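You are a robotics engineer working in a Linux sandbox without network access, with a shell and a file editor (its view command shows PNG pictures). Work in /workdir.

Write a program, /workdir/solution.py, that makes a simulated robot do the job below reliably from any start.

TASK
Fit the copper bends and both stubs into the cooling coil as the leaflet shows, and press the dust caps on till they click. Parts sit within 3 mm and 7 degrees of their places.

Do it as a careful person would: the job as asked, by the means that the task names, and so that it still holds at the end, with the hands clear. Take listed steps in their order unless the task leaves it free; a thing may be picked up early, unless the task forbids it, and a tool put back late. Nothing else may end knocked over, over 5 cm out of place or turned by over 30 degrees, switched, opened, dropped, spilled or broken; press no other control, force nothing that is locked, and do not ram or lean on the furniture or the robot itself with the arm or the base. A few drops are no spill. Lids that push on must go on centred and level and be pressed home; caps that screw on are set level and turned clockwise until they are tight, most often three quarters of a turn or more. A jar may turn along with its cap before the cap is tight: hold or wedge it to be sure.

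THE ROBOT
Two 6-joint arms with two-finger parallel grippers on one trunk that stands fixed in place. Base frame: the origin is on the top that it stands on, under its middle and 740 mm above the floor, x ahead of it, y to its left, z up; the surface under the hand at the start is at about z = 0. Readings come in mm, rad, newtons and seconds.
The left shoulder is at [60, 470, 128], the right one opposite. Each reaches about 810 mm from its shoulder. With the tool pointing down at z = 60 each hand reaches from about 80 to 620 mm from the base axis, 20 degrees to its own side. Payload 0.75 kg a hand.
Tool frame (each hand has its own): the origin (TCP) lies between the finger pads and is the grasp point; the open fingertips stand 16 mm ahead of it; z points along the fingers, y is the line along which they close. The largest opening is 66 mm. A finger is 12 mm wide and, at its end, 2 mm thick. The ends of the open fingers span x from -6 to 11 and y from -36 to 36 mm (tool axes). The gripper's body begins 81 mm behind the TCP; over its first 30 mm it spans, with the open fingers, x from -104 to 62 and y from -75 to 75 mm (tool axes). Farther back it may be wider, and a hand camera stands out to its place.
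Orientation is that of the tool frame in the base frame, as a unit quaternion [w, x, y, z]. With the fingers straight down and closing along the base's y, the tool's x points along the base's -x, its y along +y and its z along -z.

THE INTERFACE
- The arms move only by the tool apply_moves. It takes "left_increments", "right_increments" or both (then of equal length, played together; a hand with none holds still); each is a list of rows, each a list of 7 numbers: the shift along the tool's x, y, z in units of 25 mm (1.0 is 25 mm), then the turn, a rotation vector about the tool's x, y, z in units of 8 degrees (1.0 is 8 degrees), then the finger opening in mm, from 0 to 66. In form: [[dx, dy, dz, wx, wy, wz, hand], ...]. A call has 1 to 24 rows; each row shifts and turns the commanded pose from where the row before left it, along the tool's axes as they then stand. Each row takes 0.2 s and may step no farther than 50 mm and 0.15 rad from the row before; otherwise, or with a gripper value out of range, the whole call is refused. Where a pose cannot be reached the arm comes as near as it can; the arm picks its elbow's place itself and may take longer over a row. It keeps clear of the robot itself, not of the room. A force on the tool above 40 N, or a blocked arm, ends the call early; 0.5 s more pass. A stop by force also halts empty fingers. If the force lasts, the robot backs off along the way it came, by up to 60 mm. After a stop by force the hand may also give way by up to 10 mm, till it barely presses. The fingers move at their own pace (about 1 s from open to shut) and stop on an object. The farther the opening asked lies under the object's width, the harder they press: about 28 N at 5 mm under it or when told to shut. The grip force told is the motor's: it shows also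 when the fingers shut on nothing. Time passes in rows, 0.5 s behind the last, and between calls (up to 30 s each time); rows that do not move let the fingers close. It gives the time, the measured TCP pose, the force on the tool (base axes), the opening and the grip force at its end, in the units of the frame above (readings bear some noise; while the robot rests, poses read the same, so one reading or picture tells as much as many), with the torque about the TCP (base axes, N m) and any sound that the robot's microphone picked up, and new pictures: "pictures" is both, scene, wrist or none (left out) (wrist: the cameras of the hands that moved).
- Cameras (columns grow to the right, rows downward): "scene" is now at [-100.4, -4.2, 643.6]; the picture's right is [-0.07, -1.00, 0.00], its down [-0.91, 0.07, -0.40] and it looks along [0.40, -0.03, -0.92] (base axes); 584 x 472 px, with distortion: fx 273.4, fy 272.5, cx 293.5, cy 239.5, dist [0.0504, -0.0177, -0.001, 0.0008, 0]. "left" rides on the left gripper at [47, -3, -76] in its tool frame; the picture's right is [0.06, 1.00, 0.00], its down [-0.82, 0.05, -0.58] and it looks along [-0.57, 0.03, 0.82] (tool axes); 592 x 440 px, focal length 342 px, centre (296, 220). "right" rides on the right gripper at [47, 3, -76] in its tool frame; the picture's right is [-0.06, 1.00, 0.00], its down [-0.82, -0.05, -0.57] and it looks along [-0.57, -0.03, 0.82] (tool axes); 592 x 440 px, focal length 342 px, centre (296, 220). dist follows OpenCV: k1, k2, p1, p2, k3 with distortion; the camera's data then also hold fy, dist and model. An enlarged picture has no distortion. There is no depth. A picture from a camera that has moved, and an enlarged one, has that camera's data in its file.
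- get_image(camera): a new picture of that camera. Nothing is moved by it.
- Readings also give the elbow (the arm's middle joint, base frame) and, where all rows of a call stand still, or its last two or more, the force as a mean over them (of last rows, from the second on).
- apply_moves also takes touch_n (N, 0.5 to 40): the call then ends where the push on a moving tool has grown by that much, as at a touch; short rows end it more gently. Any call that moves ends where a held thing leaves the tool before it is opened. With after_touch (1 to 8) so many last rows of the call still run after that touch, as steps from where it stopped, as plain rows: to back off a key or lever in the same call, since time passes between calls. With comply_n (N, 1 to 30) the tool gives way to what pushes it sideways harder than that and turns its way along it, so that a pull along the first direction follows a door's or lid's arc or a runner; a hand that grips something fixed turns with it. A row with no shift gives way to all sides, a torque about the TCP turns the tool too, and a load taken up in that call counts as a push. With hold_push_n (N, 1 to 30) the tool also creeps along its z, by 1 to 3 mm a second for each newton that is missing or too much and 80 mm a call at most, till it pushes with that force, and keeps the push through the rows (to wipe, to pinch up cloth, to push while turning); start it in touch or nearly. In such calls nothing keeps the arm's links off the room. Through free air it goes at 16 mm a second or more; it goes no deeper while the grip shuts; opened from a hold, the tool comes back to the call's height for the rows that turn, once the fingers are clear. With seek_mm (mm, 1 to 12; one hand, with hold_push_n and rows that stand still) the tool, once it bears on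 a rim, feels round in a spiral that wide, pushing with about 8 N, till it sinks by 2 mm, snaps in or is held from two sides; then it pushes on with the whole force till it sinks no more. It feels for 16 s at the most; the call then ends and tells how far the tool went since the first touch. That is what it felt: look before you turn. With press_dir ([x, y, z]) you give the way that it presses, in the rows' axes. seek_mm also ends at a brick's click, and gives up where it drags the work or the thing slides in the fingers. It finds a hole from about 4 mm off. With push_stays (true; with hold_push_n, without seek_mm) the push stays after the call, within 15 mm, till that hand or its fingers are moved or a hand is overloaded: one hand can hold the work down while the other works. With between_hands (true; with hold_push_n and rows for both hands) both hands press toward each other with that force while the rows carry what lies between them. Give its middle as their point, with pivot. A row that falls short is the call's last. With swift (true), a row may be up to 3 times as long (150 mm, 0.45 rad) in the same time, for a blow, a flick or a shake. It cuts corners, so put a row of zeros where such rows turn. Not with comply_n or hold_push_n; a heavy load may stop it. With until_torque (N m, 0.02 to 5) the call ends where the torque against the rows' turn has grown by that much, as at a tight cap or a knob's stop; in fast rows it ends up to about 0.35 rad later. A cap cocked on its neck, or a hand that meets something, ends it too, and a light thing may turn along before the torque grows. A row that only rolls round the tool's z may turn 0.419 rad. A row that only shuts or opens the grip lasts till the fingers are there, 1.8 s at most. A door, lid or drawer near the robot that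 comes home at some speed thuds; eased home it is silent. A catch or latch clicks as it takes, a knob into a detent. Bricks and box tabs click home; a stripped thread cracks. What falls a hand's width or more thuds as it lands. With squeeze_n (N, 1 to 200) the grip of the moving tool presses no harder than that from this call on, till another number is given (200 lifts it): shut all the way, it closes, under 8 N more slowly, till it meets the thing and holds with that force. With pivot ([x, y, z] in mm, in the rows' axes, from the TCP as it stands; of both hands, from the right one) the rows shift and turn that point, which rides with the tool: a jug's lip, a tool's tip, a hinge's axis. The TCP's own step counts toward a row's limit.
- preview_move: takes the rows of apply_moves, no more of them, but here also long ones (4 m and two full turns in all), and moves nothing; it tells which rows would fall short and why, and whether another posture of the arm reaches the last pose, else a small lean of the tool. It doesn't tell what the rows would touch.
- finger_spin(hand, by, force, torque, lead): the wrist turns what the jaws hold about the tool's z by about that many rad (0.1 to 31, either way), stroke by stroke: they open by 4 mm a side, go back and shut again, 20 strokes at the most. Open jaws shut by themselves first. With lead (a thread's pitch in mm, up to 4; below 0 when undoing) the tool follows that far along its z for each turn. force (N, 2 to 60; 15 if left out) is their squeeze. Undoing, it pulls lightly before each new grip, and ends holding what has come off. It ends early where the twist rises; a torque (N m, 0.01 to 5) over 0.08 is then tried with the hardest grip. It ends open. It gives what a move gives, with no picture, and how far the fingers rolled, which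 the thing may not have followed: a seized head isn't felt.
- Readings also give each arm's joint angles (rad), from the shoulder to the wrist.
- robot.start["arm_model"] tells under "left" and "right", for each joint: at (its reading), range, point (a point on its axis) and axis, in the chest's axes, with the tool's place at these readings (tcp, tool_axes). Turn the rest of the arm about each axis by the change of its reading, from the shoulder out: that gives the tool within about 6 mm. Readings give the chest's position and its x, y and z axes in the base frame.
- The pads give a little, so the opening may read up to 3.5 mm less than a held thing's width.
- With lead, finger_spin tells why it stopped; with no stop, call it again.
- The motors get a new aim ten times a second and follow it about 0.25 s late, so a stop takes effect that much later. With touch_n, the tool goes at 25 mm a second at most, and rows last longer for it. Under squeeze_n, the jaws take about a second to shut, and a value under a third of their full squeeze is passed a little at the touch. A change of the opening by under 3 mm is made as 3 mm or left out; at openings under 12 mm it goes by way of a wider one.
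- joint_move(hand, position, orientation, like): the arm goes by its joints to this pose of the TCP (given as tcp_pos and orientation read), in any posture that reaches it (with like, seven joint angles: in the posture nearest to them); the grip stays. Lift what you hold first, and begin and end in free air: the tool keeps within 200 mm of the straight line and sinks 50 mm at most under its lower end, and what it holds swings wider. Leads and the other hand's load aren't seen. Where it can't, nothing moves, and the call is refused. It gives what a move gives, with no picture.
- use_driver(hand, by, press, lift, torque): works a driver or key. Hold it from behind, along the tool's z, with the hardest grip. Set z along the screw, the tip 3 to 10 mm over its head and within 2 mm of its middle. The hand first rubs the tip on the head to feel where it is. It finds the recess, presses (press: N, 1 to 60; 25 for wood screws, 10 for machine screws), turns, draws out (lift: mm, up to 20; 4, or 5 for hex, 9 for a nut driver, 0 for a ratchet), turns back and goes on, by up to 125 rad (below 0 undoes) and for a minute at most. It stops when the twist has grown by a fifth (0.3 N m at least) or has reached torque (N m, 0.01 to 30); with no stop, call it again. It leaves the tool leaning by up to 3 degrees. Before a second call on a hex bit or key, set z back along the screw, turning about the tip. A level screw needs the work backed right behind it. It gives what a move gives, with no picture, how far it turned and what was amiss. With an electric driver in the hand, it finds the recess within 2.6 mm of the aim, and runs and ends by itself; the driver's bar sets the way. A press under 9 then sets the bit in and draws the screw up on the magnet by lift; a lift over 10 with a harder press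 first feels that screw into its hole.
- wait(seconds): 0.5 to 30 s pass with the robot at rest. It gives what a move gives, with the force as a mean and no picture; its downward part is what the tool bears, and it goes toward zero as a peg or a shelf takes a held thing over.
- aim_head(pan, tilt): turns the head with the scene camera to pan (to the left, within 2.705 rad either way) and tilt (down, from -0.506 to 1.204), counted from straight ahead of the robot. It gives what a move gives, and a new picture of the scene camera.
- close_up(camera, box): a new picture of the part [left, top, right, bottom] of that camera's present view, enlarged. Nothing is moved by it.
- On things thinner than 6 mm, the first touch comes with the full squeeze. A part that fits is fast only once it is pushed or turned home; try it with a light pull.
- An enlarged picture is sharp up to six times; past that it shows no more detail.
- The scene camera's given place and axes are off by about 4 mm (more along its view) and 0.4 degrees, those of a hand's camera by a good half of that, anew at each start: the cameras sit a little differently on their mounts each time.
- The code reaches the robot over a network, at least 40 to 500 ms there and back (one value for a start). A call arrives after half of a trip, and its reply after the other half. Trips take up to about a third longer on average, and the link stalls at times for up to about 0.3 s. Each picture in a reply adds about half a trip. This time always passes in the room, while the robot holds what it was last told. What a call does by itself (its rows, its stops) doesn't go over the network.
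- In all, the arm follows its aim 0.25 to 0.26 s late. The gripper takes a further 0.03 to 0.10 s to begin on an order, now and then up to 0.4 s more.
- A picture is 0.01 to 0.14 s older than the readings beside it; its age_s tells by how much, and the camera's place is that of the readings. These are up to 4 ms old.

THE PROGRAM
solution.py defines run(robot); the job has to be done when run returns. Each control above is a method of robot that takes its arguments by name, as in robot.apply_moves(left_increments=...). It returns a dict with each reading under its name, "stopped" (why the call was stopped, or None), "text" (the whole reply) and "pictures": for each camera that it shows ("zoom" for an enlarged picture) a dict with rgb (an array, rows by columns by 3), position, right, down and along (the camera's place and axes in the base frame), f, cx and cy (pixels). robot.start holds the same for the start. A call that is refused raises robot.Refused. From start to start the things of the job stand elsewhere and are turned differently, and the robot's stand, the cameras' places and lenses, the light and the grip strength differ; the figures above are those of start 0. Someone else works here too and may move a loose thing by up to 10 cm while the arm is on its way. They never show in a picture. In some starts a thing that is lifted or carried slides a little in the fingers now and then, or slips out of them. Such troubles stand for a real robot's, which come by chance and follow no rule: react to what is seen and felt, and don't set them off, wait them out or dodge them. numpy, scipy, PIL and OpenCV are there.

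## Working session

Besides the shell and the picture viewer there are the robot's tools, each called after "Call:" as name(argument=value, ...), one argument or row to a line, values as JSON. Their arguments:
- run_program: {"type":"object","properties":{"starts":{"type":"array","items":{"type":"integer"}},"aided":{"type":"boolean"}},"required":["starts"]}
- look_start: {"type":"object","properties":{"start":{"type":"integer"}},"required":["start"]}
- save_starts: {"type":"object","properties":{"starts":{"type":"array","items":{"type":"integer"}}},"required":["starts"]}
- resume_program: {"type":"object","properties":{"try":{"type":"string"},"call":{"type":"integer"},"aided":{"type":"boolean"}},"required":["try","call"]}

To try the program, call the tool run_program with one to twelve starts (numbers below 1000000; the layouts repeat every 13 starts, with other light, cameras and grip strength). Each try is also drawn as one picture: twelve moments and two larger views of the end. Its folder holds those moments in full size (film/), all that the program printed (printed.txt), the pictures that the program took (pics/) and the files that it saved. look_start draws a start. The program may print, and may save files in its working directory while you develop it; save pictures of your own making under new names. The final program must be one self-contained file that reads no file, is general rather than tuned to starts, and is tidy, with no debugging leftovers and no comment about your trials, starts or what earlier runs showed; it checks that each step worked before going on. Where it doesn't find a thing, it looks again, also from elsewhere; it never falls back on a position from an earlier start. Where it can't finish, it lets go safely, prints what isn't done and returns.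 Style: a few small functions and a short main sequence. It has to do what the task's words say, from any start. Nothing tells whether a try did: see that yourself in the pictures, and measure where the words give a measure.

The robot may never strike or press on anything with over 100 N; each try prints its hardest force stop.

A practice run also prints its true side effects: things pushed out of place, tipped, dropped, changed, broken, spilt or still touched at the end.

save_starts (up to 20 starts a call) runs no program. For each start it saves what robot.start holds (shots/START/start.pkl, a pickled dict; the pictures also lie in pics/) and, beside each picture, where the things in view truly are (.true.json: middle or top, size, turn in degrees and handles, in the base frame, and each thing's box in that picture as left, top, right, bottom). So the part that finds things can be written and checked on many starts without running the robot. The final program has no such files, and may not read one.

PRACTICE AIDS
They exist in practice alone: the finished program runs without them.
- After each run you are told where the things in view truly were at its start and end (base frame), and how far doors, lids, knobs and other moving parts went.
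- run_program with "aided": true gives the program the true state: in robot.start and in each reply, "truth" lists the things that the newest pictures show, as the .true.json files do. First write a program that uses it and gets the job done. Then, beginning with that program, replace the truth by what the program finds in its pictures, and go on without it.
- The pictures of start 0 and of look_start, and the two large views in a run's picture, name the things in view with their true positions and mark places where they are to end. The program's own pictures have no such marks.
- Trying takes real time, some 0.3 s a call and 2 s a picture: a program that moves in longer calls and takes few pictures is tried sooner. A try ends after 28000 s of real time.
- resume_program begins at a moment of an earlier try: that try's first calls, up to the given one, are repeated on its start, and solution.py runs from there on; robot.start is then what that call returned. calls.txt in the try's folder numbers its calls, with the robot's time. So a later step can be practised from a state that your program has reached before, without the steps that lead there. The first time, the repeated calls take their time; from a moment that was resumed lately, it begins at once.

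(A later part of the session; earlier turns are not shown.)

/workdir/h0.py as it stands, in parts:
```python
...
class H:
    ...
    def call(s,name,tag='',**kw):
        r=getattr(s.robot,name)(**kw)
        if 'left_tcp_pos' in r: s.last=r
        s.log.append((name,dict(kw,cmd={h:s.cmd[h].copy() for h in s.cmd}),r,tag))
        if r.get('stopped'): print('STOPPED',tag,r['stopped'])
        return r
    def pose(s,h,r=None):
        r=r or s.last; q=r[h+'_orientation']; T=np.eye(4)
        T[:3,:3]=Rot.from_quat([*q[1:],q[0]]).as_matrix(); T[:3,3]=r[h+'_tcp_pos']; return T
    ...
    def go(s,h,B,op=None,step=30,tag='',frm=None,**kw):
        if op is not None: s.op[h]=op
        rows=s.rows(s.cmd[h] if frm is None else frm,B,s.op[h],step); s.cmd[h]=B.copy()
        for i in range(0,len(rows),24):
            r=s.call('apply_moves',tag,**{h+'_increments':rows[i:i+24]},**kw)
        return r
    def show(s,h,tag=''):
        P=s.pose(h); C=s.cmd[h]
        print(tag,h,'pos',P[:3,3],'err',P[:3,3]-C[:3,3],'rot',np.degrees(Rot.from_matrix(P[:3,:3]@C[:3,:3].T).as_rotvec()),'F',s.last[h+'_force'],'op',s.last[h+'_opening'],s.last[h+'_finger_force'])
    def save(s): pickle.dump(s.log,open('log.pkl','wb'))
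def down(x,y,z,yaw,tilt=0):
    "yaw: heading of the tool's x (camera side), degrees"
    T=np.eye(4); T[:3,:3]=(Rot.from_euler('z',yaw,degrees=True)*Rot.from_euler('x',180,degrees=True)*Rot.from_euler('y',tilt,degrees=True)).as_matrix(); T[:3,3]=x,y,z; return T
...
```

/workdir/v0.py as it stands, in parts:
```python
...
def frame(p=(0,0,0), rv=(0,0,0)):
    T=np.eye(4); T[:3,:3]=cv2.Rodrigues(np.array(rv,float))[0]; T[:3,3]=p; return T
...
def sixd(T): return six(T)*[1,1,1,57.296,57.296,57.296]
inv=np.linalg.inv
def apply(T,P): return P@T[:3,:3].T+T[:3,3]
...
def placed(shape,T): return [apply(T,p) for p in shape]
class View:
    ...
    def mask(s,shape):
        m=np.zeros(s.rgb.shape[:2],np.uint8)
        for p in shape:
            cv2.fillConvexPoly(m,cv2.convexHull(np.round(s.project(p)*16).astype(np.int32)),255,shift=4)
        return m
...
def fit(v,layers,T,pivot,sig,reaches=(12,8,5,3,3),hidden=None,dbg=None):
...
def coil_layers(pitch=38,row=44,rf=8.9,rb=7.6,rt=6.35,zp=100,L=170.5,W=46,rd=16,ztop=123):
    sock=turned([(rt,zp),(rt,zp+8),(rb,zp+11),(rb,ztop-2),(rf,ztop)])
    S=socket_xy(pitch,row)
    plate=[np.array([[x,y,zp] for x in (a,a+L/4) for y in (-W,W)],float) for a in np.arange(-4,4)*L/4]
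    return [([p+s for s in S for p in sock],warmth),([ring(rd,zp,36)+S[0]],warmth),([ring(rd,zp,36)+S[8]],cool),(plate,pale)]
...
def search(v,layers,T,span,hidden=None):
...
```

View /workdir/tmp/a.png

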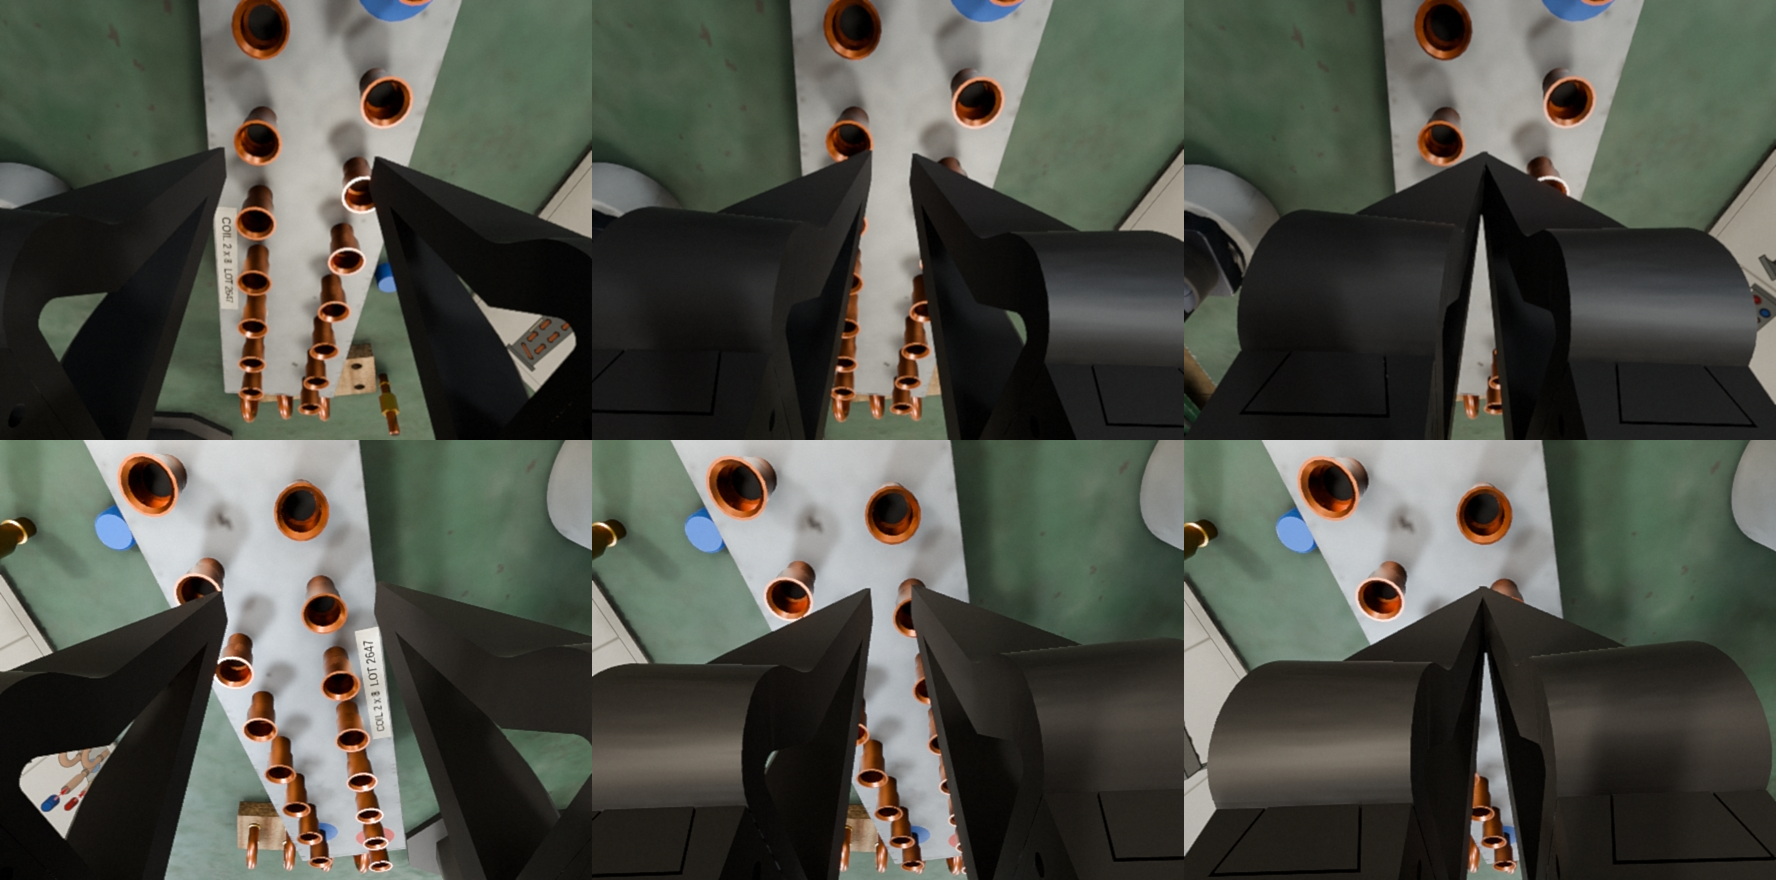

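```bash
cd /workdir; cat > t4.py <<'EOF'
from v0 import *
M=frame((47,-2.8,-75.35),np.radians((-28.05,-26.47,83.68)))
def tri(obs):
    A=np.zeros((3,3));b=np.zeros(3)
    for op,u,v in obs:
        d=M[:3,:3]@[(u-295.5)/342.1,(v-219.5)/342.1,1]; d/=np.linalg.norm(d); o=M[:3,3]-[0,op/2,0]; P=np.eye(3)-np.outer(d,d); A+=P;b+=P@o
    return np.linalg.solve(A,b)
def onplane(op,u,v,y):
    d=M[:3,:3]@[(u-295.5)/342.1,(v-219.5)/342.1,1]; o=M[:3,3]-[0,op/2,0]; return o+d*(y-o[1])/d[1]
t=tri([(45,375,157),(12,321,154),(0,301,153),(-12,279,151),(-45,223,148)]); print('tip',t)
print('tipfar',tri([(45,370,185),(12,318,181),(-45,226,178)]))
for o in [(45,441,440),(12,368,440),(-45,148,440),(-12,221,440),(45,392,195),(45,530,420)]: print(o,onplane(*o,t[1]))
print('ridge',tri([(12,487,231),(0,436,226)]),tri([(-12,127,213),(0,179,215)]))
print('cyl',tri([(12,423,231),(0,357,226)]),tri([(12,458,330),(0,386,322)]),tri([(12,500,369),(0,433,364)]))
print('cylout',tri([(-12,45,208),(0,112,210)]))
for u,v,z in [(510,229,31),(555,260,30),(573,330,29),(592,385,29),(357,226,31),(386,322,29)]:
    print(apply(M,np.array([(u-295.5)/342.1,(v-219.5)/342.1,1])*z))
EOF
python3 t4.py
```

```text
tip [ 5.35  0.97 18.42]
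tipfar [-4.35  1.17 18.81]
(45, 441, 440) [-10.75   0.97 -51.3 ]
(12, 368, 440) [  8.51   0.97 -59.51]
(-45, 148, 440) [-10.64   0.97 -52.43]
(-12, 221, 440) [ 30.76   0.97 -68.82]
(45, 392, 195) [ 4.96  0.97 -2.91]
(45, 530, 420) [ 11.36   0.97 -58.39]
ridge [ 24.72  14.62 -43.77] [ 23.61 -15.1  -42.28]
cyl [ 29.22   3.74 -50.7 ] [ 24.35   5.94 -57.39] [ 19.96  10.91 -58.1 ]
cylout [ 28.69 -18.57 -49.24]
[ 29.65  17.69 -50.47]
[ 28.22  21.1  -52.84]
[ 24.09  22.11 -57.  ]
[ 20.38  23.94 -59.68]
[ 29.06   3.83 -50.32]
[ 23.71   6.25 -56.61]
```

```bash
cd /workdir; cat >> v0.py <<'EOF'
FINGER=[np.array([(6,-.3,18.5),(-6,-.3,18.5),(6,2,18.5),(12,-1,-55),(-12,-1,-55),(26,16,-42),(26,3,-50),(-24,16,-43)],float),
        np.array([(31.5,3,-50),(31.5,21,-50),(24,26,-58),(12,26,-62),(12,3,-62)],float)]
def fingers(op): return [(p+[0,op/2,0])*[1,s,1] for p in FINGER for s in (1,-1)]
MOUNT={'left':frame((47,-3,-76),np.radians((-28.05,-26.47,83.68))),'right':frame((47,3,-76),np.radians((-26.85,-28.55,90.26)))}
EOF
cat > t5.py <<'EOF'
from v0 import *; import pickle,sys; from mont import mont
from h0 import H
import v0
L=coil_layers(rf=8.4,rb=7.4,L=170.8); res={}
for st in (2,17,20):
    log=pickle.load(open(f'runs/005_start{st}/log.pkl','rb'))
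    for h in ('left','right'):
        out=[]
        for l in [l for l in log if l[3]=='cal' and h in l[2]['pictures']]:
            r=l[2]; v=View(r['pictures'][h]); T0=frame((223,74,0),(0,0,-np.pi/2))
            hid=v.mask(placed(fingers(66),v.pose@inv(MOUNT[h])))
            T=search(v,L,T0,50,hid); d={}
            T,q=fit(v,L,T,v.pose,[20,20,20,.08,.08,.08],reaches=(20,12,8,5,3,3),hidden=hid,dbg=d)
            out.append(dict(q=np.array(r[h+'_joint angles']),read=H.pose(None,h,r),rep=v.pose,cam=T0@inv(T)@v.pose,sup=q,H=d['H'],cmd=l[1]['cmd'][h],F=r[h+'_force'],tq=r[h+'_ft_torque'],elbow=r[h+'_elbow']))
        res[st,h]=out; print(st,h,np.array([o['sup'] for o in out]))
pickle.dump(res,open('tmp/cal.pkl','wb'))
EOF
time python3 t5.py
cat > t6.py <<'EOF'
from v0 import *; import pickle
from scipy.optimize import least_squares
res=pickle.load(open('tmp/cal.pkl','rb'))
model=pickle.load(open('shots/2/start.pkl','rb'))['arm_model']
J=[0,1,3,4,5,6]
def chain(h,q):
    m=model[h]; T=frame((0,0,128)); pts=[];axs=[]
    for j,x in zip(J,q):
        a=np.array(m['axis'][j]);p=np.array(m['point'][j]); pts.append(apply(T,p)); axs.append(T[:3,:3]@a)
        T=T@frame(p,a*(x-m['at'][j]))@frame(-p)
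    E=frame(m['tcp']); E[:3,:3]=Rot.from_matrix(np.array(m['tool_axes']).T).as_matrix()
    return T@E,np.array(pts),np.array(axs)
def ik(h,T,q):
    for i in range(4):
        E,p,a=chain(h,q); Jm=np.c_[np.cross(a,E[:3,3]-p),a].T
        q=q+np.linalg.solve(Jm,np.r_[T[:3,3]-E[:3,3],Rot.from_matrix(T[:3,:3]@E[:3,:3].T).as_rotvec()])
    return q
def grav(h,q):
    E,p,a=chain(h,q)
    ms=[(1,(p[1]+p[2])/2,.6),(1,p[2],.5),(2,p[3],.8),(2,p[4],.3),(5,apply(E,np.array([-10,0,-110.])),.9)]
    return np.array([sum(m*np.cross(c-p[j],[0,0,-9.81e-3])@a[j] for k,c,m in ms if k>=j) for j in range(6)])
if __name__=='__main__':
  print(chain('left',np.zeros(6))[1:],chain('right',np.zeros(6))[2])
  for (st,h),O in res.items():
    O=[o for o in O if o['sup']>0.72]
    for o in O: o['q6']=o['q'][J]; o['g']=grav(h,o['q6']); o['e']=ik(h,o['cmd'],o['q6'])-o['q6']
    for name,use in (('off',[]),('flex',[0]),('flex+lash',[0,1]),('flex+dir',[0,2])):
        def f(x):
            R=[]
            for o in O:
                fe=[o['g'],np.tanh(o['g']/.05),np.clip(o['e']/.004,-1,1)]
                dq=x[:6]+sum(x[18+6*i:24+6*i]*fe[u] for i,u in enumerate(use))
                C=frame(x[12:15],x[15:18])@chain(h,o['q6']+dq)[0]@frame(x[6:9])@MOUNT[h]@frame(rv=x[9:12])
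                R.append(sixd(frame((0,0,-150))@inv(C)@o['cam']@frame((0,0,150))))
            return np.array(R)
        sig=np.r_[[.05]*6,[2]*3,[.005]*3,[1]*3,[.002]*3,[.02]*6*len(use)]
        x=least_squares(lambda x:np.r_[(f(x)/[.4,.4,.4,.15,.15,.15]).ravel(),x/sig],sig*0,x_scale=sig,loss='soft_l1',max_nfev=8).x
        print(st,h,len(O),name,f(x).std(0))
        if name=='flex+lash' or name=='flex+dir': print('     off',np.degrees(x[:6]),'mnt',x[6:9],'flex',np.degrees(x[18:24]),'x',np.degrees(x[24:]))
EOF
time python3 t6.py
```

```text
2 left [0.84 0.82 0.88 0.84 0.78 0.9  0.85 0.87 0.77 0.78 0.74 0.74 0.84 0.78 0.79 0.76 0.78 0.86 0.8  0.86 0.85 0.88 0.83 0.85 0.86 0.89 0.76 0.8  0.85 0.87 0.88
 0.85 0.85 0.88 0.78 0.8  0.76 0.75 0.79 0.84 0.77 0.84 0.85 0.77 0.91]
2 right [0.89 0.76 0.73 0.85 0.91 0.89 0.85 0.92 0.85 0.8  0.85 0.17 0.92 0.82 0.85 0.69 0.84 0.91 0.19 0.8  0.87 0.87 0.87 0.9  0.74 0.88 0.89 0.9  0.83 0.86 0.88
 0.87 0.86 0.11 0.35 0.86 0.93 0.84 0.87 0.96 0.89 0.85 0.79 0.87 0.83]
17 left [0.86 0.87 0.87 0.9  0.62 0.89 0.86 0.88 0.88 0.81 0.88 0.91 0.83 0.85 0.85 0.82 0.8  0.86 0.86 0.87 0.83 0.89 0.9  0.9  0.89 0.86 0.8  0.86 0.87 0.89 0.89
 0.88 0.88 0.9  0.85 0.84 0.88 0.81 0.83 0.88 0.83 0.86 0.88 0.87 0.87]
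17 right [0.92 0.83 0.89 0.89 0.6  0.9  0.89 0.91 0.87 0.82 0.93 0.84 0.93 0.89 0.88 0.81 0.85 0.93 0.83 0.85 0.94 0.86 0.9  0.9  0.76 0.87 0.91 0.89 0.86 0.9  0.89
 0.88 0.9  0.89 0.83 0.88 0.95 0.79 0.92 0.96 0.9  0.88 0.86 0.88 0.85]
20 left [0.93 0.87 0.92 0.91 0.88 0.92 0.9  0.91 0.9  0.83 0.93 0.91 0.87 0.89 0.87 0.86 0.8  0.9  0.86 0.91 0.92 0.9  0.92 0.92 0.89 0.9  0.83 0.92 0.9  0.92 0.9
 0.9  0.93 0.89 0.91 0.85 0.89 0.85 0.86 0.94 0.84 0.86 0.9  0.84 0.89]
20 right [0.93 0.86 0.91 0.89 0.92 0.87 0.91 0.91 0.9  0.8  0.86 0.96 0.93 0.89 0.9  0.82 0.89 0.93 0.85 0.83 0.9  0.88 0.9  0.93 0.77 0.9  0.92 0.91 0.86 0.89 0.86
 0.9  0.91 0.88 0.89 0.89 0.96 0.79 0.88 0.96 0.88 0.91 0.85 0.91 0.86]
(array([[ 60.  , 470.  ,  80.  ],
       [ 60.  , 470.  , 128.  ],
       [119.54, 470.05, 428.03],
       [119.55, 470.04, 628.07],
       [119.59, 469.99, 728.05],
       [119.59, 469.99, 832.78]]), array([[ 0.,  0., -1.],
       [-0.,  1.,  0.],
       [-0.,  1.,  0.],
       [-0., -0., -1.],
       [-0.,  1.,  0.],
       [ 0.,  0., -1.]])) [[ 0.  0.  1.]
 [-0.  1.  0.]
 [-0.  1. -0.]
 [ 0. -0.  1.]
 [-0.  1.  0.]
 [ 0. -0.  1.]]
2 left 45 off [1.06 1.33 1.32 0.46 0.4  0.32]
2 left 45 flex [1.   1.04 1.11 0.64 0.54 0.39]
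2 left 45 flex+lash [1.06 0.89 1.09 0.96 0.79 0.54]
     off [-1.03  0.05  0.05 -0.22  1.14 -1.66] mnt [-0.1   0.09 -0.06] flex [ 0.   -0.02  0.03 -0.05  0.01 -0.  ] x [-0.    0.01  0.01 -0.16  0.05 -0.01]
2 left 45 flex+dir [1.08 0.95 1.15 1.15 0.93 0.66]
     off [-0.89 -0.15  0.09 -0.36  0.82 -1.14] mnt [-0.03  0.08 -0.04] flex [ 0.   -0.    0.07 -0.02  0.01 -0.  ] x [-0.02 -0.08 -0.01 -0.05 -0.01  0.09]
2 right 40 off [5.82 4.6  2.8  0.56 0.62 0.44]
2 right 40 flex [5.97 4.61 3.07 0.51 0.56 0.38]
2 right 40 flex+lash [6.12 4.56 3.18 0.6  0.78 0.53]
     off [-0.88  0.1   0.04 -0.44  0.76  1.46] mnt [-0.09  0.   -0.03] flex [ 0.    0.02  0.02 -0.02  0.   -0.  ] x [-0.    0.02  0.01 -0.11  0.01 -0.  ]
2 right 40 flex+dir [6.01 4.48 2.97 0.47 0.52 0.4 ]
     off [-0.66  0.5  -0.05 -0.44  1.45  3.09] mnt [-0.35 -0.02 -0.03] flex [ 0.    0.02 -0.06 -0.1   0.01 -0.  ] x [ 0.08  0.04  0.05  0.03  0.12 -0.39]
17 left 44 off [0.65 0.83 0.58 0.32 0.26 0.18]
17 left 44 flex [1.29 1.15 1.   0.31 0.29 0.2 ]
17 left 44 flex+lash [1.01 0.96 0.78 0.47 0.37 0.32]
     off [ 0.2  -0.84 -0.07  1.84 -1.12  1.45] mnt [ 1.7  -0.45 -0.38] flex [ 0.    0.08 -0.01  0.2   0.1   0.  ] x [-0.   -0.13 -0.01  0.55  0.18  0.  ]
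17 left 44 flex+dir [1.41 1.2  1.04 0.33 0.27 0.24]
     off [ 0.07 -0.55 -0.05  1.73 -0.96  1.23] mnt [ 0.86 -0.2  -0.11] flex [-0.   -0.01  0.01  0.16  0.05  0.  ] x [ 0.14  0.05  0.07  0.15  0.05 -0.08]
17 right 44 off [7.13 3.1  2.34 0.27 0.33 0.29]
17 right 44 flex [7.16 3.25 2.84 1.42 0.67 0.46]
17 right 44 flex+lash [7.18 3.13 2.68 1.28 0.63 0.44]
     off [ 0.2  -0.31 -0.03  0.68  0.25 -1.64] mnt [ 0.17 -0.04 -0.07] flex [ 0.   -0.04 -0.04  0.05  0.01  0.  ] x [-0.   -0.05 -0.    0.22  0.06  0.  ]
17 right 44 flex+dir [7.16 3.24 2.87 1.43 0.68 0.46]
     off [ 0.29 -0.26 -0.02  0.44  0.19 -1.17] mnt [ 0.13  0.01 -0.05] flex [ 0.   -0.06 -0.02  0.03  0.01  0.  ] x [-0.07 -0.02  0.02  0.02  0.    0.16]
20 left 45 off [0.56 0.72 0.68 0.26 0.2  0.17]
20 left 45 flex [0.5  0.61 0.57 0.26 0.21 0.17]
20 left 45 flex+lash [0.47 0.59 0.52 0.26 0.21 0.16]
     off [-0.77 -0.08  1.16  2.68 -0.06 -0.82] mnt [ 0.43  0.39 -1.23] flex [ 0.    0.01 -0.27 -0.03  0.02 -0.  ] x [ 0.   -0.01  0.19 -0.01 -0.02 -0.09]
20 left 45 flex+dir [0.63 0.78 0.77 0.3  0.21 0.23]
     off [-0.93 -0.36  0.05  2.78  0.11 -0.94] mnt [ 0.06  0.01 -0.11] flex [-0.    0.   -0.03 -0.01 -0.02 -0.  ] x [0.06 0.03 0.01 0.12 0.02 0.11]
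20 right 45 off [0.48 0.54 0.58 0.24 0.19 0.13]
20 right 45 flex [1.16 0.79 0.93 0.22 0.21 0.16]
20 right 45 flex+lash [0.98 0.77 0.86 0.24 0.23 0.19]
     off [ 0.38  0.33 -0.16 -1.06  0.35  1.35] mnt [ 0.32 -0.8  -0.29] flex [ 0.   -0.02 -0.11  0.06  0.06  0.  ] x [ 0.    0.05 -0.03  0.18  0.06  0.03]
20 right 45 flex+dir [1.1  0.83 0.9  0.21 0.21 0.16]
     off [ 0.32  0.33 -0.15 -1.04  0.29  1.3 ] mnt [ 0.46 -0.7  -0.34] flex [ 0.   -0.02 -0.1   0.2   0.08  0.  ] x [-0.07  0.03  0.06 -0.02  0.06 -0.04]
real	0m21.182s
user	0m21.364s
sys	0m0.881s

real	0m43.823s
user	0m43.959s
sys	0m0.044s
```

```bash
cd /workdir
cat > t7.py <<'EOF'
from t6 import *
np.set_printoptions(precision=2,suppress=True,linewidth=200)
for (st,h),O in res.items():
    O=[o for o in O if o['sup']>0.72]
    for o in O: o['q6']=o['q'][J]; o['g']=grav(h,o['q6']); o['e']=ik(h,o['cmd'],o['q6'])-o['q6']
    print(st,h,'dead band p90 (mrad)',np.percentile([o['e'] for o in O],[10,90],axis=0).ravel()*1000)
    for name,use in (('off',[]),('flex',[0]),('flex+lash',[0,1]),('flex+dir',[0,2]),('all',[0,1,2])):
        def f(x):
            R=[]
            for o in O:
                fe=[o['g'],np.tanh(o['g']/.05),np.clip(o['e']/.004,-1,1)]
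                dq=x[:6]+sum(x[18+6*i:24+6*i]*fe[u] for i,u in enumerate(use))
                C=frame(x[12:15],x[15:18])@chain(h,o['q6']+dq)[0]@frame(x[6:9])@MOUNT[h]@frame(rv=x[9:12])
                R.append(sixd(frame((0,0,-150))@inv(C)@o['cam']@frame((0,0,150))))
            return np.array(R)/[.4,.4,.4,.15,.15,.15]
        sig=np.r_[[.05]*6,[2]*3,[.005]*3,[1]*3,[.002]*3,[.02]*6*len(use)]; x=sig*0
        for it in range(2):
            r0=f(x); Jm=np.stack([(f(x+e*sig*1e-3)-r0).ravel()*1e3 for e in np.eye(len(x))],1); w=np.ones(r0.size)
            for k in range(10):
                d=-np.linalg.solve(Jm.T@(Jm*w[:,None])+np.eye(len(x)),Jm.T@(w*r0.ravel())+x/sig); r=(r0.ravel()+Jm@d).reshape(-1,6)
                w=np.repeat(1/(1+(r**2).sum(1)/20),6)
            x=x+d*sig
        r=f(x); k=(r**2).sum(1)<100
        print('  ',k.sum(),name,r[k].std(0)*[.4,.4,.4,.15,.15,.15])
        if name=='all': print('     off',np.degrees(x[:6]),'mnt',x[6:9],'flex',np.degrees(x[18:24]),'lash',np.degrees(x[24:30]),'dir',np.degrees(x[30:]))
EOF
time python3 t7.py
```

```text
2 left dead band p90 (mrad) [ -8.42  -6.46 -14.56  -0.15  -4.19 -13.45   4.7   11.3    5.94   7.76   3.82   3.31]
   42 off [0.55 0.62 0.55 0.29 0.22 0.19]
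   42 flex [0.54 0.53 0.53 0.29 0.2  0.18]
   43 flex+lash [0.52 0.56 0.63 0.31 0.23 0.19]
   43 flex+dir [0.54 0.55 0.62 0.31 0.23 0.18]
   43 all [0.52 0.55 0.62 0.31 0.23 0.18]
     off [-0.6   0.34  2.84 -0.03  2.39 -2.05] mnt [-0.15  1.27  1.12] flex [ 0.   -0.05 -0.71 -0.23  0.83 -0.  ] lash [ 0.    0.05  0.45  0.06  0.02 -0.08] dir [ 0.01 -0.02 -0.03  0.03 -0.01  0.03]
2 right dead band p90 (mrad) [ -63.71  -13.03 -154.38   -2.17  -10.39 -284.74   -1.     92.37    7.1    50.11   96.2    -3.61]
   37 off [0.41 0.47 0.6  0.21 0.22 0.13]
   37 flex [0.37 0.53 0.52 0.2  0.21 0.13]
   37 flex+lash [0.35 0.52 0.52 0.19 0.21 0.13]
   37 flex+dir [0.37 0.53 0.51 0.2  0.21 0.13]
   37 all [0.34 0.51 0.51 0.19 0.21 0.13]
     off [-0.2   1.13  0.92 -1.02  2.21  4.19] mnt [0.02 0.16 1.25] flex [ 0.   -0.05 -0.35 -0.58  0.85 -0.  ] lash [ 0.    0.18  0.15  0.03 -0.08 -0.09] dir [-0.02 -0.01 -0.02  0.   -0.01  0.02]
17 left dead band p90 (mrad) [-10.33  -7.79 -12.23   0.85  -6.18 -15.11   3.82  10.86   5.35  10.55   3.87   2.78]
   44 off [0.6  0.71 0.59 0.3  0.25 0.18]
   44 flex [0.6  0.64 0.55 0.28 0.24 0.17]
   44 flex+lash [0.6  0.64 0.55 0.28 0.24 0.17]
   44 flex+dir [0.6  0.61 0.54 0.29 0.23 0.18]
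   44 all [0.6  0.62 0.54 0.29 0.23 0.18]
     off [ 0.06  0.33  3.09  1.54 -1.63  0.91] mnt [ 4.09 -1.03 -3.17] flex [ 0.   -0.02 -0.76  0.15  1.01 -0.01] lash [ 0.    0.05  0.5  -0.    0.   -0.16] dir [ 0.02 -0.02  0.02  0.04  0.02  0.03]
17 right dead band p90 (mrad) [ -58.87   -7.99 -164.29  -12.4   -32.35 -291.01    1.8    96.16    1.23   45.06  104.82   -3.18]
   42 off [0.62 0.58 0.59 0.21 0.17 0.11]
   42 flex [0.63 0.55 0.58 0.21 0.16 0.11]
   42 flex+lash [0.63 0.55 0.57 0.21 0.16 0.11]
   42 flex+dir [0.63 0.56 0.59 0.2  0.16 0.11]
   42 all [0.62 0.56 0.58 0.2  0.16 0.11]
     off [-0.15  0.14  0.44  1.55  0.28 -4.09] mnt [ 2.   -1.44 -4.51] flex [ 0.   -0.03 -0.22 -0.45 -0.14  0.  ] lash [ 0.    0.02  0.07  0.04  0.   -0.02] dir [-0.02 -0.   -0.02 -0.02  0.04 -0.  ]
20 left dead band p90 (mrad) [-12.42  -4.53 -14.95   1.22  -1.61 -18.13   3.41  12.94   3.47  12.41   7.85   1.7 ]
   45 off [0.43 0.6  0.52 0.24 0.2  0.15]
   45 flex [0.45 0.51 0.5  0.23 0.19 0.15]
   45 flex+lash [0.42 0.51 0.5  0.23 0.19 0.15]
   45 flex+dir [0.45 0.49 0.49 0.23 0.19 0.15]
   45 all [0.43 0.49 0.49 0.23 0.18 0.15]
     off [-0.76  0.3   2.58  2.63 -0.35 -0.94] mnt [ 0.38  0.56 -0.75] flex [ 0.   -0.02 -0.61 -0.08  0.84 -0.01] lash [ 0.    0.05  0.41  0.04 -0.   -0.27] dir [ 0.04 -0.01 -0.01 -0.    0.01  0.03]
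20 right dead band p90 (mrad) [ -61.3   -14.59 -164.13  -10.08  -31.4  -272.89    0.61   92.13    6.38   44.9   108.      1.09]
   45 off [0.41 0.48 0.53 0.21 0.2  0.13]
   45 flex [0.41 0.48 0.51 0.21 0.19 0.12]
   45 flex+lash [0.39 0.48 0.51 0.21 0.19 0.12]
   45 flex+dir [0.4  0.48 0.51 0.2  0.19 0.12]
   45 all [0.39 0.48 0.51 0.21 0.19 0.12]
     off [ 0.6   0.48  0.56 -1.41 -0.26  1.4 ] mnt [ 1.29 -2.53 -3.77] flex [ 0.   -0.03 -0.18 -0.42  0.11 -0.  ] lash [ 0.    0.08  0.09  0.04  0.01 -0.07] dir [-0.01 -0.    0.   -0.02  0.03  0.03]
real	0m19.994s
user	0m19.936s
sys	0m0.068s
```

```bash
cd /workdir; cat > t8.py <<'EOF'
from t6 import *
from h0 import H
for (st,h),O in res.items():
    A=np.vstack([np.c_[o['read'][:3,:3],np.eye(3)] for o in O]); b=np.concatenate([o['rep'][:3,3]-o['read'][:3,3] for o in O])
    x=np.linalg.lstsq(A,b,rcond=None)[0]; print(st,h,x,(A@x-b).reshape(-1,3).std(0))
    A=np.vstack([np.c_[chain(h,o['q'][J])[0][:3,:3],np.eye(3)] for o in O]); b=np.concatenate([o['rep'][:3,3]-chain(h,o['q'][J])[0][:3,3] for o in O])
    x=np.linalg.lstsq(A,b,rcond=None)[0]; print('   fk->rep',x,(A@x-b).reshape(-1,3).std(0), np.std([sixd(inv(chain(h,o['q'][J])[0]@MOUNT[h])@o['rep'])[3:] for o in O],0))
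L=coil_layers(rf=8.4,rb=7.4,L=170.8)
log=pickle.load(open(f'runs/003_start2/log.pkl','rb')); h='left'; T0=frame((223,74,0),(0,0,-np.pi/2)); T=None
for i,l in enumerate([l for l in log if l[3]=='step']):
    r=l[2]; v=View(r['pictures'][h]); hid=v.mask(placed(fingers(66),v.pose@inv(MOUNT[h])))
    if T is None: T=search(v,L,T0,50,hid)
    T,q=fit(v,L,T,v.pose,[20,20,20,.08,.08,.08],hidden=hid)
    cam=T0@inv(T)@v.pose
    tr=cam@inv(MOUNT[h]); rep=v.pose@inv(MOUNT[h]); rd=H.pose(None,h,r)
    if i%3==0 or i<8: print(rd[:3,3],r['left_joint angles'],rep[:3,3]-rd[:3,3],sixd(inv(rep)@tr))
EOF
python3 t8.py
```

```text
2 left [ 46.99  -2.79 -75.97  -1.     0.15  -0.65] [0.15 0.2  0.18]
   fk->rep [ 47.01  -2.76 -75.83  -1.03   0.11  -0.46] [0.15 0.2  0.29] [0.05 0.05 0.06]
2 right [ 47.07   2.86 -75.48  -0.1    0.7    0.75] [0.19 0.12 0.15]
   fk->rep [ 47.01   2.86 -75.74  -0.08   0.66   0.57] [0.24 0.17 0.29] [0.06 0.06 0.04]
17 left [ 47.06  -2.81 -75.51   0.35  -0.79  -0.12] [0.16 0.16 0.16]
   fk->rep [ 47.    -2.8  -75.56   0.3   -0.76  -0.09] [0.22 0.23 0.25] [0.04 0.05 0.06]
17 right [ 46.98   2.81 -75.67  -0.35  -0.42   0.48] [0.16 0.16 0.17]
   fk->rep [ 46.97   2.88 -76.04  -0.28  -0.42   0.18] [0.23 0.17 0.34] [0.05 0.06 0.05]
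20 left [ 47.02  -2.84 -75.57   0.8    0.03  -0.21] [0.18 0.12 0.15]
   fk->rep [ 46.99  -2.78 -75.51   0.76   0.11  -0.04] [0.17 0.2  0.29] [0.05 0.05 0.04]
20 right [ 47.04   2.82 -75.47   0.19  -0.45   0.65] [0.19 0.16 0.13]
   fk->rep [ 47.     2.84 -75.65   0.18  -0.43   0.5 ] [0.24 0.22 0.3 ] [0.05 0.05 0.05]
[248.2 150.2 184.8] [1.04, 0.047, 0.0, 1.658, -0.003, 1.435, -0.525] [-0.48  0.27 -0.72] [ 6.59  6.68 -0.1   2.01  1.74  1.77]
[248.2 150.2 184.8] [1.04, 0.047, 0.0, 1.658, -0.003, 1.435, -0.527] [-0.48  0.36 -0.82] [ 6.51  6.81 -0.05  2.13  1.71  1.76]
[248.3 150.2 184.8] [1.038, 0.047, 0.0, 1.66, -0.003, 1.435, -0.529] [-0.47  0.14 -0.71] [ 6.82  6.66 -0.02  2.09  1.71  1.78]
[248.6 150.6 184.8] [1.038, 0.047, 0.0, 1.66, -0.003, 1.435, -0.532] [-0.38  0.16 -0.73] [ 6.51  6.49 -0.01  2.12  1.7   1.79]
[249.2 151.3 185.3] [1.037, 0.047, 0.0, 1.658, -0.003, 1.44, -0.534] [-0.78  0.22 -0.73] [ 6.47  6.64 -0.01  2.06  1.68  1.76]
[250.2 151.  185. ] [1.033, 0.049, 0.0, 1.655, -0.003, 1.44, -0.536] [-0.87  0.42 -0.53] [6.33 6.91 0.13 2.06 1.73 1.79]
[250.3 150.9 185.1] [1.033, 0.051, 0.0, 1.655, -0.003, 1.44, -0.536] [-0.85  0.4  -0.51] [6.39 6.96 0.19 2.1  1.7  1.77]
[250.3 150.8 185.2] [1.033, 0.051, 0.0, 1.655, -0.003, 1.44, -0.536] [-0.84  0.39 -0.61] [6.51 7.05 0.17 2.12 1.69 1.76]
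[250.3 150.7 185.2] [1.033, 0.051, 0.0, 1.653, -0.003, 1.44, -0.536] [-0.83  0.47 -0.59] [6.41 7.06 0.2  2.12 1.7  1.77]
[249.1 149.9 185.3] [1.038, 0.051, 0.0, 1.655, -0.003, 1.438, -0.531] [-0.68  0.32 -0.86] [6.34 6.76 0.05 2.08 1.74 1.77]
[246.6 149.8 183.6] [1.044, 0.049, 0.0, 1.66, -0.003, 1.436, -0.525] [-0.81  0.12 -0.75] [ 6.63  7.07 -0.13  2.09  1.72  1.78]
[243.8 149.7 183.1] [1.051, 0.047, 0.0, 1.665, -0.003, 1.436, -0.518] [-0.5   0.32 -0.92] [ 6.59  6.89 -0.2   2.06  1.72  1.79]
[243.8 149.9 183.2] [1.051, 0.045, 0.0, 1.667, -0.003, 1.435, -0.518] [-0.59  0.3  -1.  ] [ 6.48  6.93 -0.2   2.1   1.72  1.78]
[245.1 150.6 183.1] [1.047, 0.045, 0.0, 1.665, -0.003, 1.435, -0.524] [-0.88  0.12 -0.66] [ 6.38  6.75 -0.19  2.07  1.76  1.82]
[245.9 151.4 183.1] [1.044, 0.045, 0.0, 1.667, -0.003, 1.435, -0.527] [-0.73  0.4  -0.9 ] [ 6.38  6.73 -0.23  1.96  1.77  1.8 ]
[246.6 153.4 183.4] [1.04, 0.04, 0.0, 1.672, -0.003, 1.435, -0.531] [-0.68  0.26 -0.47] [6.37 6.7  0.01 2.02 1.72 1.76]
[246.7 153.4 183.5] [1.038, 0.04, 0.0, 1.672, -0.003, 1.435, -0.531] [-0.66  0.34 -0.46] [6.3  6.59 0.02 2.02 1.71 1.76]
[247.1 152.7 184.8] [1.038, 0.04, 0.0, 1.667, -0.003, 1.436, -0.531] [-0.56  0.25 -0.84] [ 6.49  6.38 -0.24  1.94  1.73  1.8 ]
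[247.3 150.3 185.1] [1.042, 0.045, 0.0, 1.658, -0.003, 1.438, -0.527] [-0.49  0.36 -0.59] [ 6.57  6.71 -0.09  2.14  1.73  1.77]
[248.  147.3 185.3] [1.045, 0.056, 0.0, 1.646, -0.003, 1.442, -0.525] [-0.92  0.33 -0.53] [6.47 6.97 0.16 2.15 1.7  1.77]
[247.9 147.2 184.9] [1.045, 0.056, 0.0, 1.648, -0.003, 1.44, -0.524] [-0.89  0.27 -0.59] [6.48 7.1  0.13 2.2  1.69 1.77]
[247.1 148.2 184. ] [1.045, 0.056, 0.0, 1.651, -0.003, 1.44, -0.524] [-0.76  0.36 -0.88] [6.31 7.09 0.1  2.16 1.69 1.78]
[246.4 149.5 184.1] [1.045, 0.054, 0.0, 1.651, -0.003, 1.447, -0.524] [-0.84  0.43 -0.67] [ 6.59  6.8  -0.16  2.02  1.72  1.78]
[246.2 150.1 184.7] [1.045, 0.054, 0.0, 1.651, -0.003, 1.452, -0.524] [-0.72  0.27 -0.76] [ 6.64  6.6  -0.11  2.04  1.73  1.78]
[247.  149.  184.8] [1.045, 0.052, 0.0, 1.651, -0.003, 1.443, -0.524] [-0.91  0.4  -0.81] [ 6.45  6.9  -0.14  2.13  1.77  1.77]
[247.4 148.4 183.8] [1.045, 0.052, 0.0, 1.655, -0.003, 1.435, -0.525] [-0.76  0.13 -0.67] [6.5  7.19 0.24 2.25 1.69 1.77]
[247.4 148.6 181.9] [1.044, 0.052, 0.0, 1.663, -0.003, 1.426, -0.525] [-0.84  0.11 -1.05] [ 6.52  6.99 -0.05  2.15  1.73  1.77]
[247.5 148.6 179.9] [1.044, 0.052, 0.0, 1.669, -0.003, 1.419, -0.525] [-0.87  0.09 -0.68] [ 6.57  6.98 -0.05  2.16  1.75  1.78]
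[246.5 150.3 180.1] [1.044, 0.052, 0.0, 1.669, -0.003, 1.428, -0.525] [-0.6   0.15 -0.84] [ 6.4   6.59 -0.23  2.01  1.74  1.76]
```

```bash
cd /workdir
cat > k0.py <<'EOF'
import numpy as np, cv2
from scipy.spatial.transform import Rotation as Rot
def frame(p=(0,0,0), rv=(0,0,0)):
    T=np.eye(4); T[:3,:3]=cv2.Rodrigues(np.array(rv,float))[0]; T[:3,3]=p; return T
def chain(h,q):
    s=1 if h=='left' else -1
    links=[(60,470*s,128),(0,0,0),(59.55,0,300),(0,0,200),(0,0,100),(0,0,199.75)]
    axes=np.array([(0,0,-s),(0,1,0),(0,1,0),(0,0,-s),(0,1,0),(0,0,-s)],float)
    T=np.eye(4);P=[];A=[]
    for l,a,x in zip(links,axes,q):
        T=T@frame(l,a*x);P.append(T[:3,3]);A.append(T[:3,:3]@a)
    return T,np.c_[np.cross(A,T[:3,3]-np.array(P)),A].T
def ik(h,T,q):
    for i in range(8):
        E,J=chain(h,q)
        q=q+np.linalg.solve(J,np.r_[T[:3,3]-E[:3,3],Rot.from_matrix(T[:3,:3]@E[:3,:3].T).as_rotvec()])
    return q
JJ=[0,1,3,4,5,6]
EOF
cat h0.py k0.py - > solution.py <<'EOF'
def run(robot):
    s=H(robot); rng=np.random.default_rng(1); h='left'
    def q(): return ik(h,s.pose(h),np.array(s.last[h+'_joint angles'])[JJ])
    def play(Q,tag='',**kw):
        rows=[]
        for x in Q:
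            B=chain(h,x)[0]; rows+=s.rows(s.cmd[h],B,s.op[h]); s.cmd[h]=B
        return s.call('apply_moves',tag,**{h+'_increments':rows},**kw)
    def jm(T):
        x=Rot.from_matrix(T[:3,:3]).as_quat(); s.cmd[h]=T.copy()
        return s.call('joint_move','jm',hand=h,position=T[:3,3].tolist(),orientation=[x[3],*x[:3]],like=s.last[h+'_joint angles'])
    D=np.array([7.5,9,9.5,5,4.5,9])/1000
    try:
        s.go('right',down(300,-400,300,180))
        T=down(247,150,200,90); s.go(h,T); s.show(h); r=jm(T); s.show(h,'jm'); print(r['text'][:300])
        q0=ik(h,T,q())
        for name,amps in (('none',[0]),('alt1',np.linspace(2.2,.7,16)*(-1)**np.arange(16)),('alt2',np.repeat(np.linspace(1.6,.7,10)*(-1)**np.arange(10),2)),('alt1s',np.linspace(3,.8,8)*(-1)**np.arange(8)),('alt1b',np.linspace(3,1,20)*(-1)**np.arange(20))):
            E=[];P=[]
            for i in range(12):
                t=q0+rng.normal(0,.006,6); play([t+a*D for a in amps]+[t],name); E.append((q()-t)*1000); P.append(s.pose(h)[:3,3]-s.cmd[h][:3,3])
            print(name,np.mean(E,0),np.std(E,0),np.mean(P,0),np.std(P,0))
        for sg in [1]*12+[-1]*24+[1]*12:
            q0=q0+sg*.002; play([q0],'stair')
        for k in range(3):
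            s.call('wait','wait',seconds=1); print((q()-q0)*1000)
        for sz in (.03,.01,.004,.002):
            for i in range(8):
                sg=rng.choice([-1,1],6); a=q(); play([a+sg*(sz+D)],'hop'); b=q(); play([b],'relax'); print(sz,sg,(b-a)*sg*1000,(q()-b)*sg*1000)
    finally: s.save()
EOF
```

```text
(no output)
```

Call:
run_program(
  starts=[2],
  aided=true,
)

```text
start 2: the program crashed; ended at 164 s after 52 calls; force stops 0; side effects: none; picture: runs/006_start2/film.png
truly, at the start (base frame, mm): narrow coil bend middle [226.0, 371.0, 35.0], turned -92.0 degrees; narrow coil bend middle [272.0, 369.0, 35.0], turned -92.0 degrees; narrow coil bend middle [318.0, 367.0, 35.0], turned -92.0 degrees; narrow coil bend middle [363.0, 365.0, 35.0], turned -92.0 degrees; narrow coil bend middle [104.0, -197.0, 35.0], turned -98.0 degrees; narrow coil bend middle [149.0, -203.0, 35.0], turned -98.0 degrees; wide coil bend middle [195.0, -209.0, 37.0], turned -98.0 degrees; inlet stub middle [337.0, 85.0, 36.0], turned 13.0 degrees; wide outlet stub middle [354.0, -124.0, 31.0], turned -25.0 degrees; red dust cap middle [389.0, -74.0, 9.0], turned 125.0 degrees; blue dust cap middle [157.0, -321.0, 9.0], turned 35.0 degrees; finned cooling coil middle [223.0, 74.0, 62.0], turned -90.0 degrees; leaflet middle [550.0, 201.0, 133.0], turned -91.0 degrees; drilled kitting block middle [172.0, -206.0, 10.0], turned -8.0 degrees; drilled kitting block middle [295.0, 368.0, 10.0], turned -2.0 degrees
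truly, at the end (base frame, mm): narrow coil bend middle [226.0, 371.0, 35.0], turned -92.0 degrees; narrow coil bend middle [272.0, 369.0, 35.0], turned -92.0 degrees; narrow coil bend middle [318.0, 367.0, 35.0], turned -92.0 degrees; narrow coil bend middle [363.0, 365.0, 35.0], turned -92.0 degrees; narrow coil bend middle [104.0, -197.0, 35.0], turned -98.0 degrees; narrow coil bend middle [149.0, -203.0, 35.0], turned -98.0 degrees; wide coil bend middle [195.0, -209.0, 37.0], turned -98.0 degrees; inlet stub middle [337.0, 85.0, 36.0], turned 13.0 degrees; wide outlet stub middle [354.0, -124.0, 31.0], turned -25.0 degrees; red dust cap middle [389.0, -74.0, 9.0], turned 125.0 degrees; blue dust cap middle [157.0, -321.0, 9.0], turned 35.0 degrees; finned cooling coil middle [223.0, 74.0, 62.0], turned -90.0 degrees; drilled kitting block middle [295.0, 368.0, 10.0], turned -2.0 degrees; leaflet middle [550.0, 201.0, 133.0], turned -91.0 degrees; drilled kitting block middle [172.0, -206.0, 10.0], turned -8.0 degrees
 left pos [250.4 149.1 197.9] err [ 3.4 -0.9 -2.1] rot [0.49 0.   0.81] F [4.7, -7.1, 2.5] op 66.0 0.2
jm left pos [248.8 150.4 195.1] err [ 1.8  0.4 -4.9] rot [0.73 0.41 0.65] F [2.9, -3.4, 3.0] op 66.0 0.0
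clock: 6.7
left_tcp_pos: [248.8, 150.4, 195.1]
left_orientation: [-0.007, 0.703, 0.711, 0.002]
left_force: [2.9, -3.4, 3.0]
left_ft_torque: [-0.05, -0.06, 0.04]
left_opening: 66.0
left_finger_force: 0.0
left_joint angles: [1.037, 0.054, 0.0, 1.616, 0.0, 1.485, -0.524]
left_elbow: [97.9, 404.8, 424.0
none [-0.84 13.74  8.32 -0.93 -0.99 -0.61] [3.61 5.53 3.96 2.81 2.4  2.12] [ 0.06  0.88 -7.56] [1.36 1.09 2.2 ]
alt1 [ 0.42 15.01  7.65 -2.22  0.45  0.14] [1.81 2.28 3.63 1.02 2.62 2.11] [-0.16  0.83 -7.84] [0.4  1.06 0.7 ]
alt2 [ 0.45 15.86  5.99 -3.61  2.18 -0.66] [1.13 1.95 2.37 1.35 3.18 2.07] [ 0.13  0.88 -7.65] [0.67 0.57 0.82]
alt1s [-1.34 13.07  8.3  -3.08  1.83 -1.23] [1.88 2.49 2.81 1.49 2.94 1.66] [ 0.28  1.72 -7.32] [0.52 0.67 0.66]
Traceback (most recent call last):
  File "solution.py", line 80, in run
    t=q0+rng.normal(0,.006,6); play([t+a*D for a in amps]+[t],name); E.append((q()-t)*1000); P.append(s.pose(h)[:3,3]-s.cmd[h][:3,3])
                               ~~~~^^^^^^^^^^^^^^^^^^^^^^^^^^^^^^^^
  File "solution.py", line 68, in play
    return s.call('apply_moves',tag,**{h+'_increments':rows},**kw)
           ~~~~~~^^^^^^^^^^^^^^^^^^^^^^^^^^^^^^^^^^^^^^^^^^^^^^^^^
  File "solution.py", line 9, in call
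    r=getattr(s.robot,name)(**kw)
Refused: the rows must be a list of 1 to 24 entries
```

```bash
cd /workdir; python3 - <<'EOF'
s=open('solution.py').read()
s=s.replace("s.show(h); r=jm(T); s.show(h,'jm'); print(r['text'][:300])","")
a=s.index("for name,amps in"); b=s.index("\n",a)
s=s[:a]+"for name,amps in (('a',np.linspace(2.0,.3,22)*(-1)**np.arange(22)),('b',np.repeat(np.linspace(1.4,.4,11)*(-1)**np.arange(11),2))):"+s[b:]
s=s.replace("print(sz,sg,(b-a)*sg*1000,(q()-b)*sg*1000)","pass")
open('solution.py','w').write(s)
EOF
cat > t9.py <<'EOF'
from k0 import *; from h0 import H; import pickle,sys
for run in sys.argv[1:]:
    log=pickle.load(open(f'runs/{run}/log.pkl','rb')); h='left'
    E=[];Tq=[];tags=[];Q=[]
    for n,kw,r,tag in log[3:]:
        q=ik(h,H.pose(None,h,r),np.array(r[h+'_joint angles'])[JJ]); c=ik(h,kw['cmd'][h],q); J=chain(h,q)[1]
        E.append((c-q)*1000); Tq.append(J.T@np.r_[np.array(r[h+'_force'])/1000,r[h+'_ft_torque']]); tags.append(tag); Q.append(q*1000)
    E=np.array(E);Tq=np.array(Tq);tags=np.array(tags);Q=np.array(Q); dQ=np.diff(Q,axis=0,prepend=Q[:1])
    for j in range(6):
        p=np.polyfit(E[:,j],Tq[:,j],1); print('joint',j,'k Nm/rad %.1f zero at %.1f resid %.3f'%(p[0]*1000,-p[1]/p[0],np.std(Tq[:,j]-np.polyval(p,E[:,j]))))
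    S=E[tags=='stair']; print('stair+',S[8:12].mean(0),S[8:12].std(0),'stair-',S[24:36].mean(0),S[24:36].std(0))
    print('wait',dQ[tags=='wait'])
    Hp=E[tags=='hop']; dH=dQ[tags=='hop']; sg=np.sign(Hp+dH)
    for k in range(4):
        sl=slice(8*k,8*k+8)
        for s in (1,-1): 
            X=np.where(sg[sl]==s,Hp[sl],np.nan); print('hop',k,s,np.nanmean(X,0),np.nanstd(X,0))
    print('relax',(dQ[tags=='relax']*sg).mean(0),(dQ[tags=='relax']*sg).std(0))
EOF
```

```text
(no output)
```

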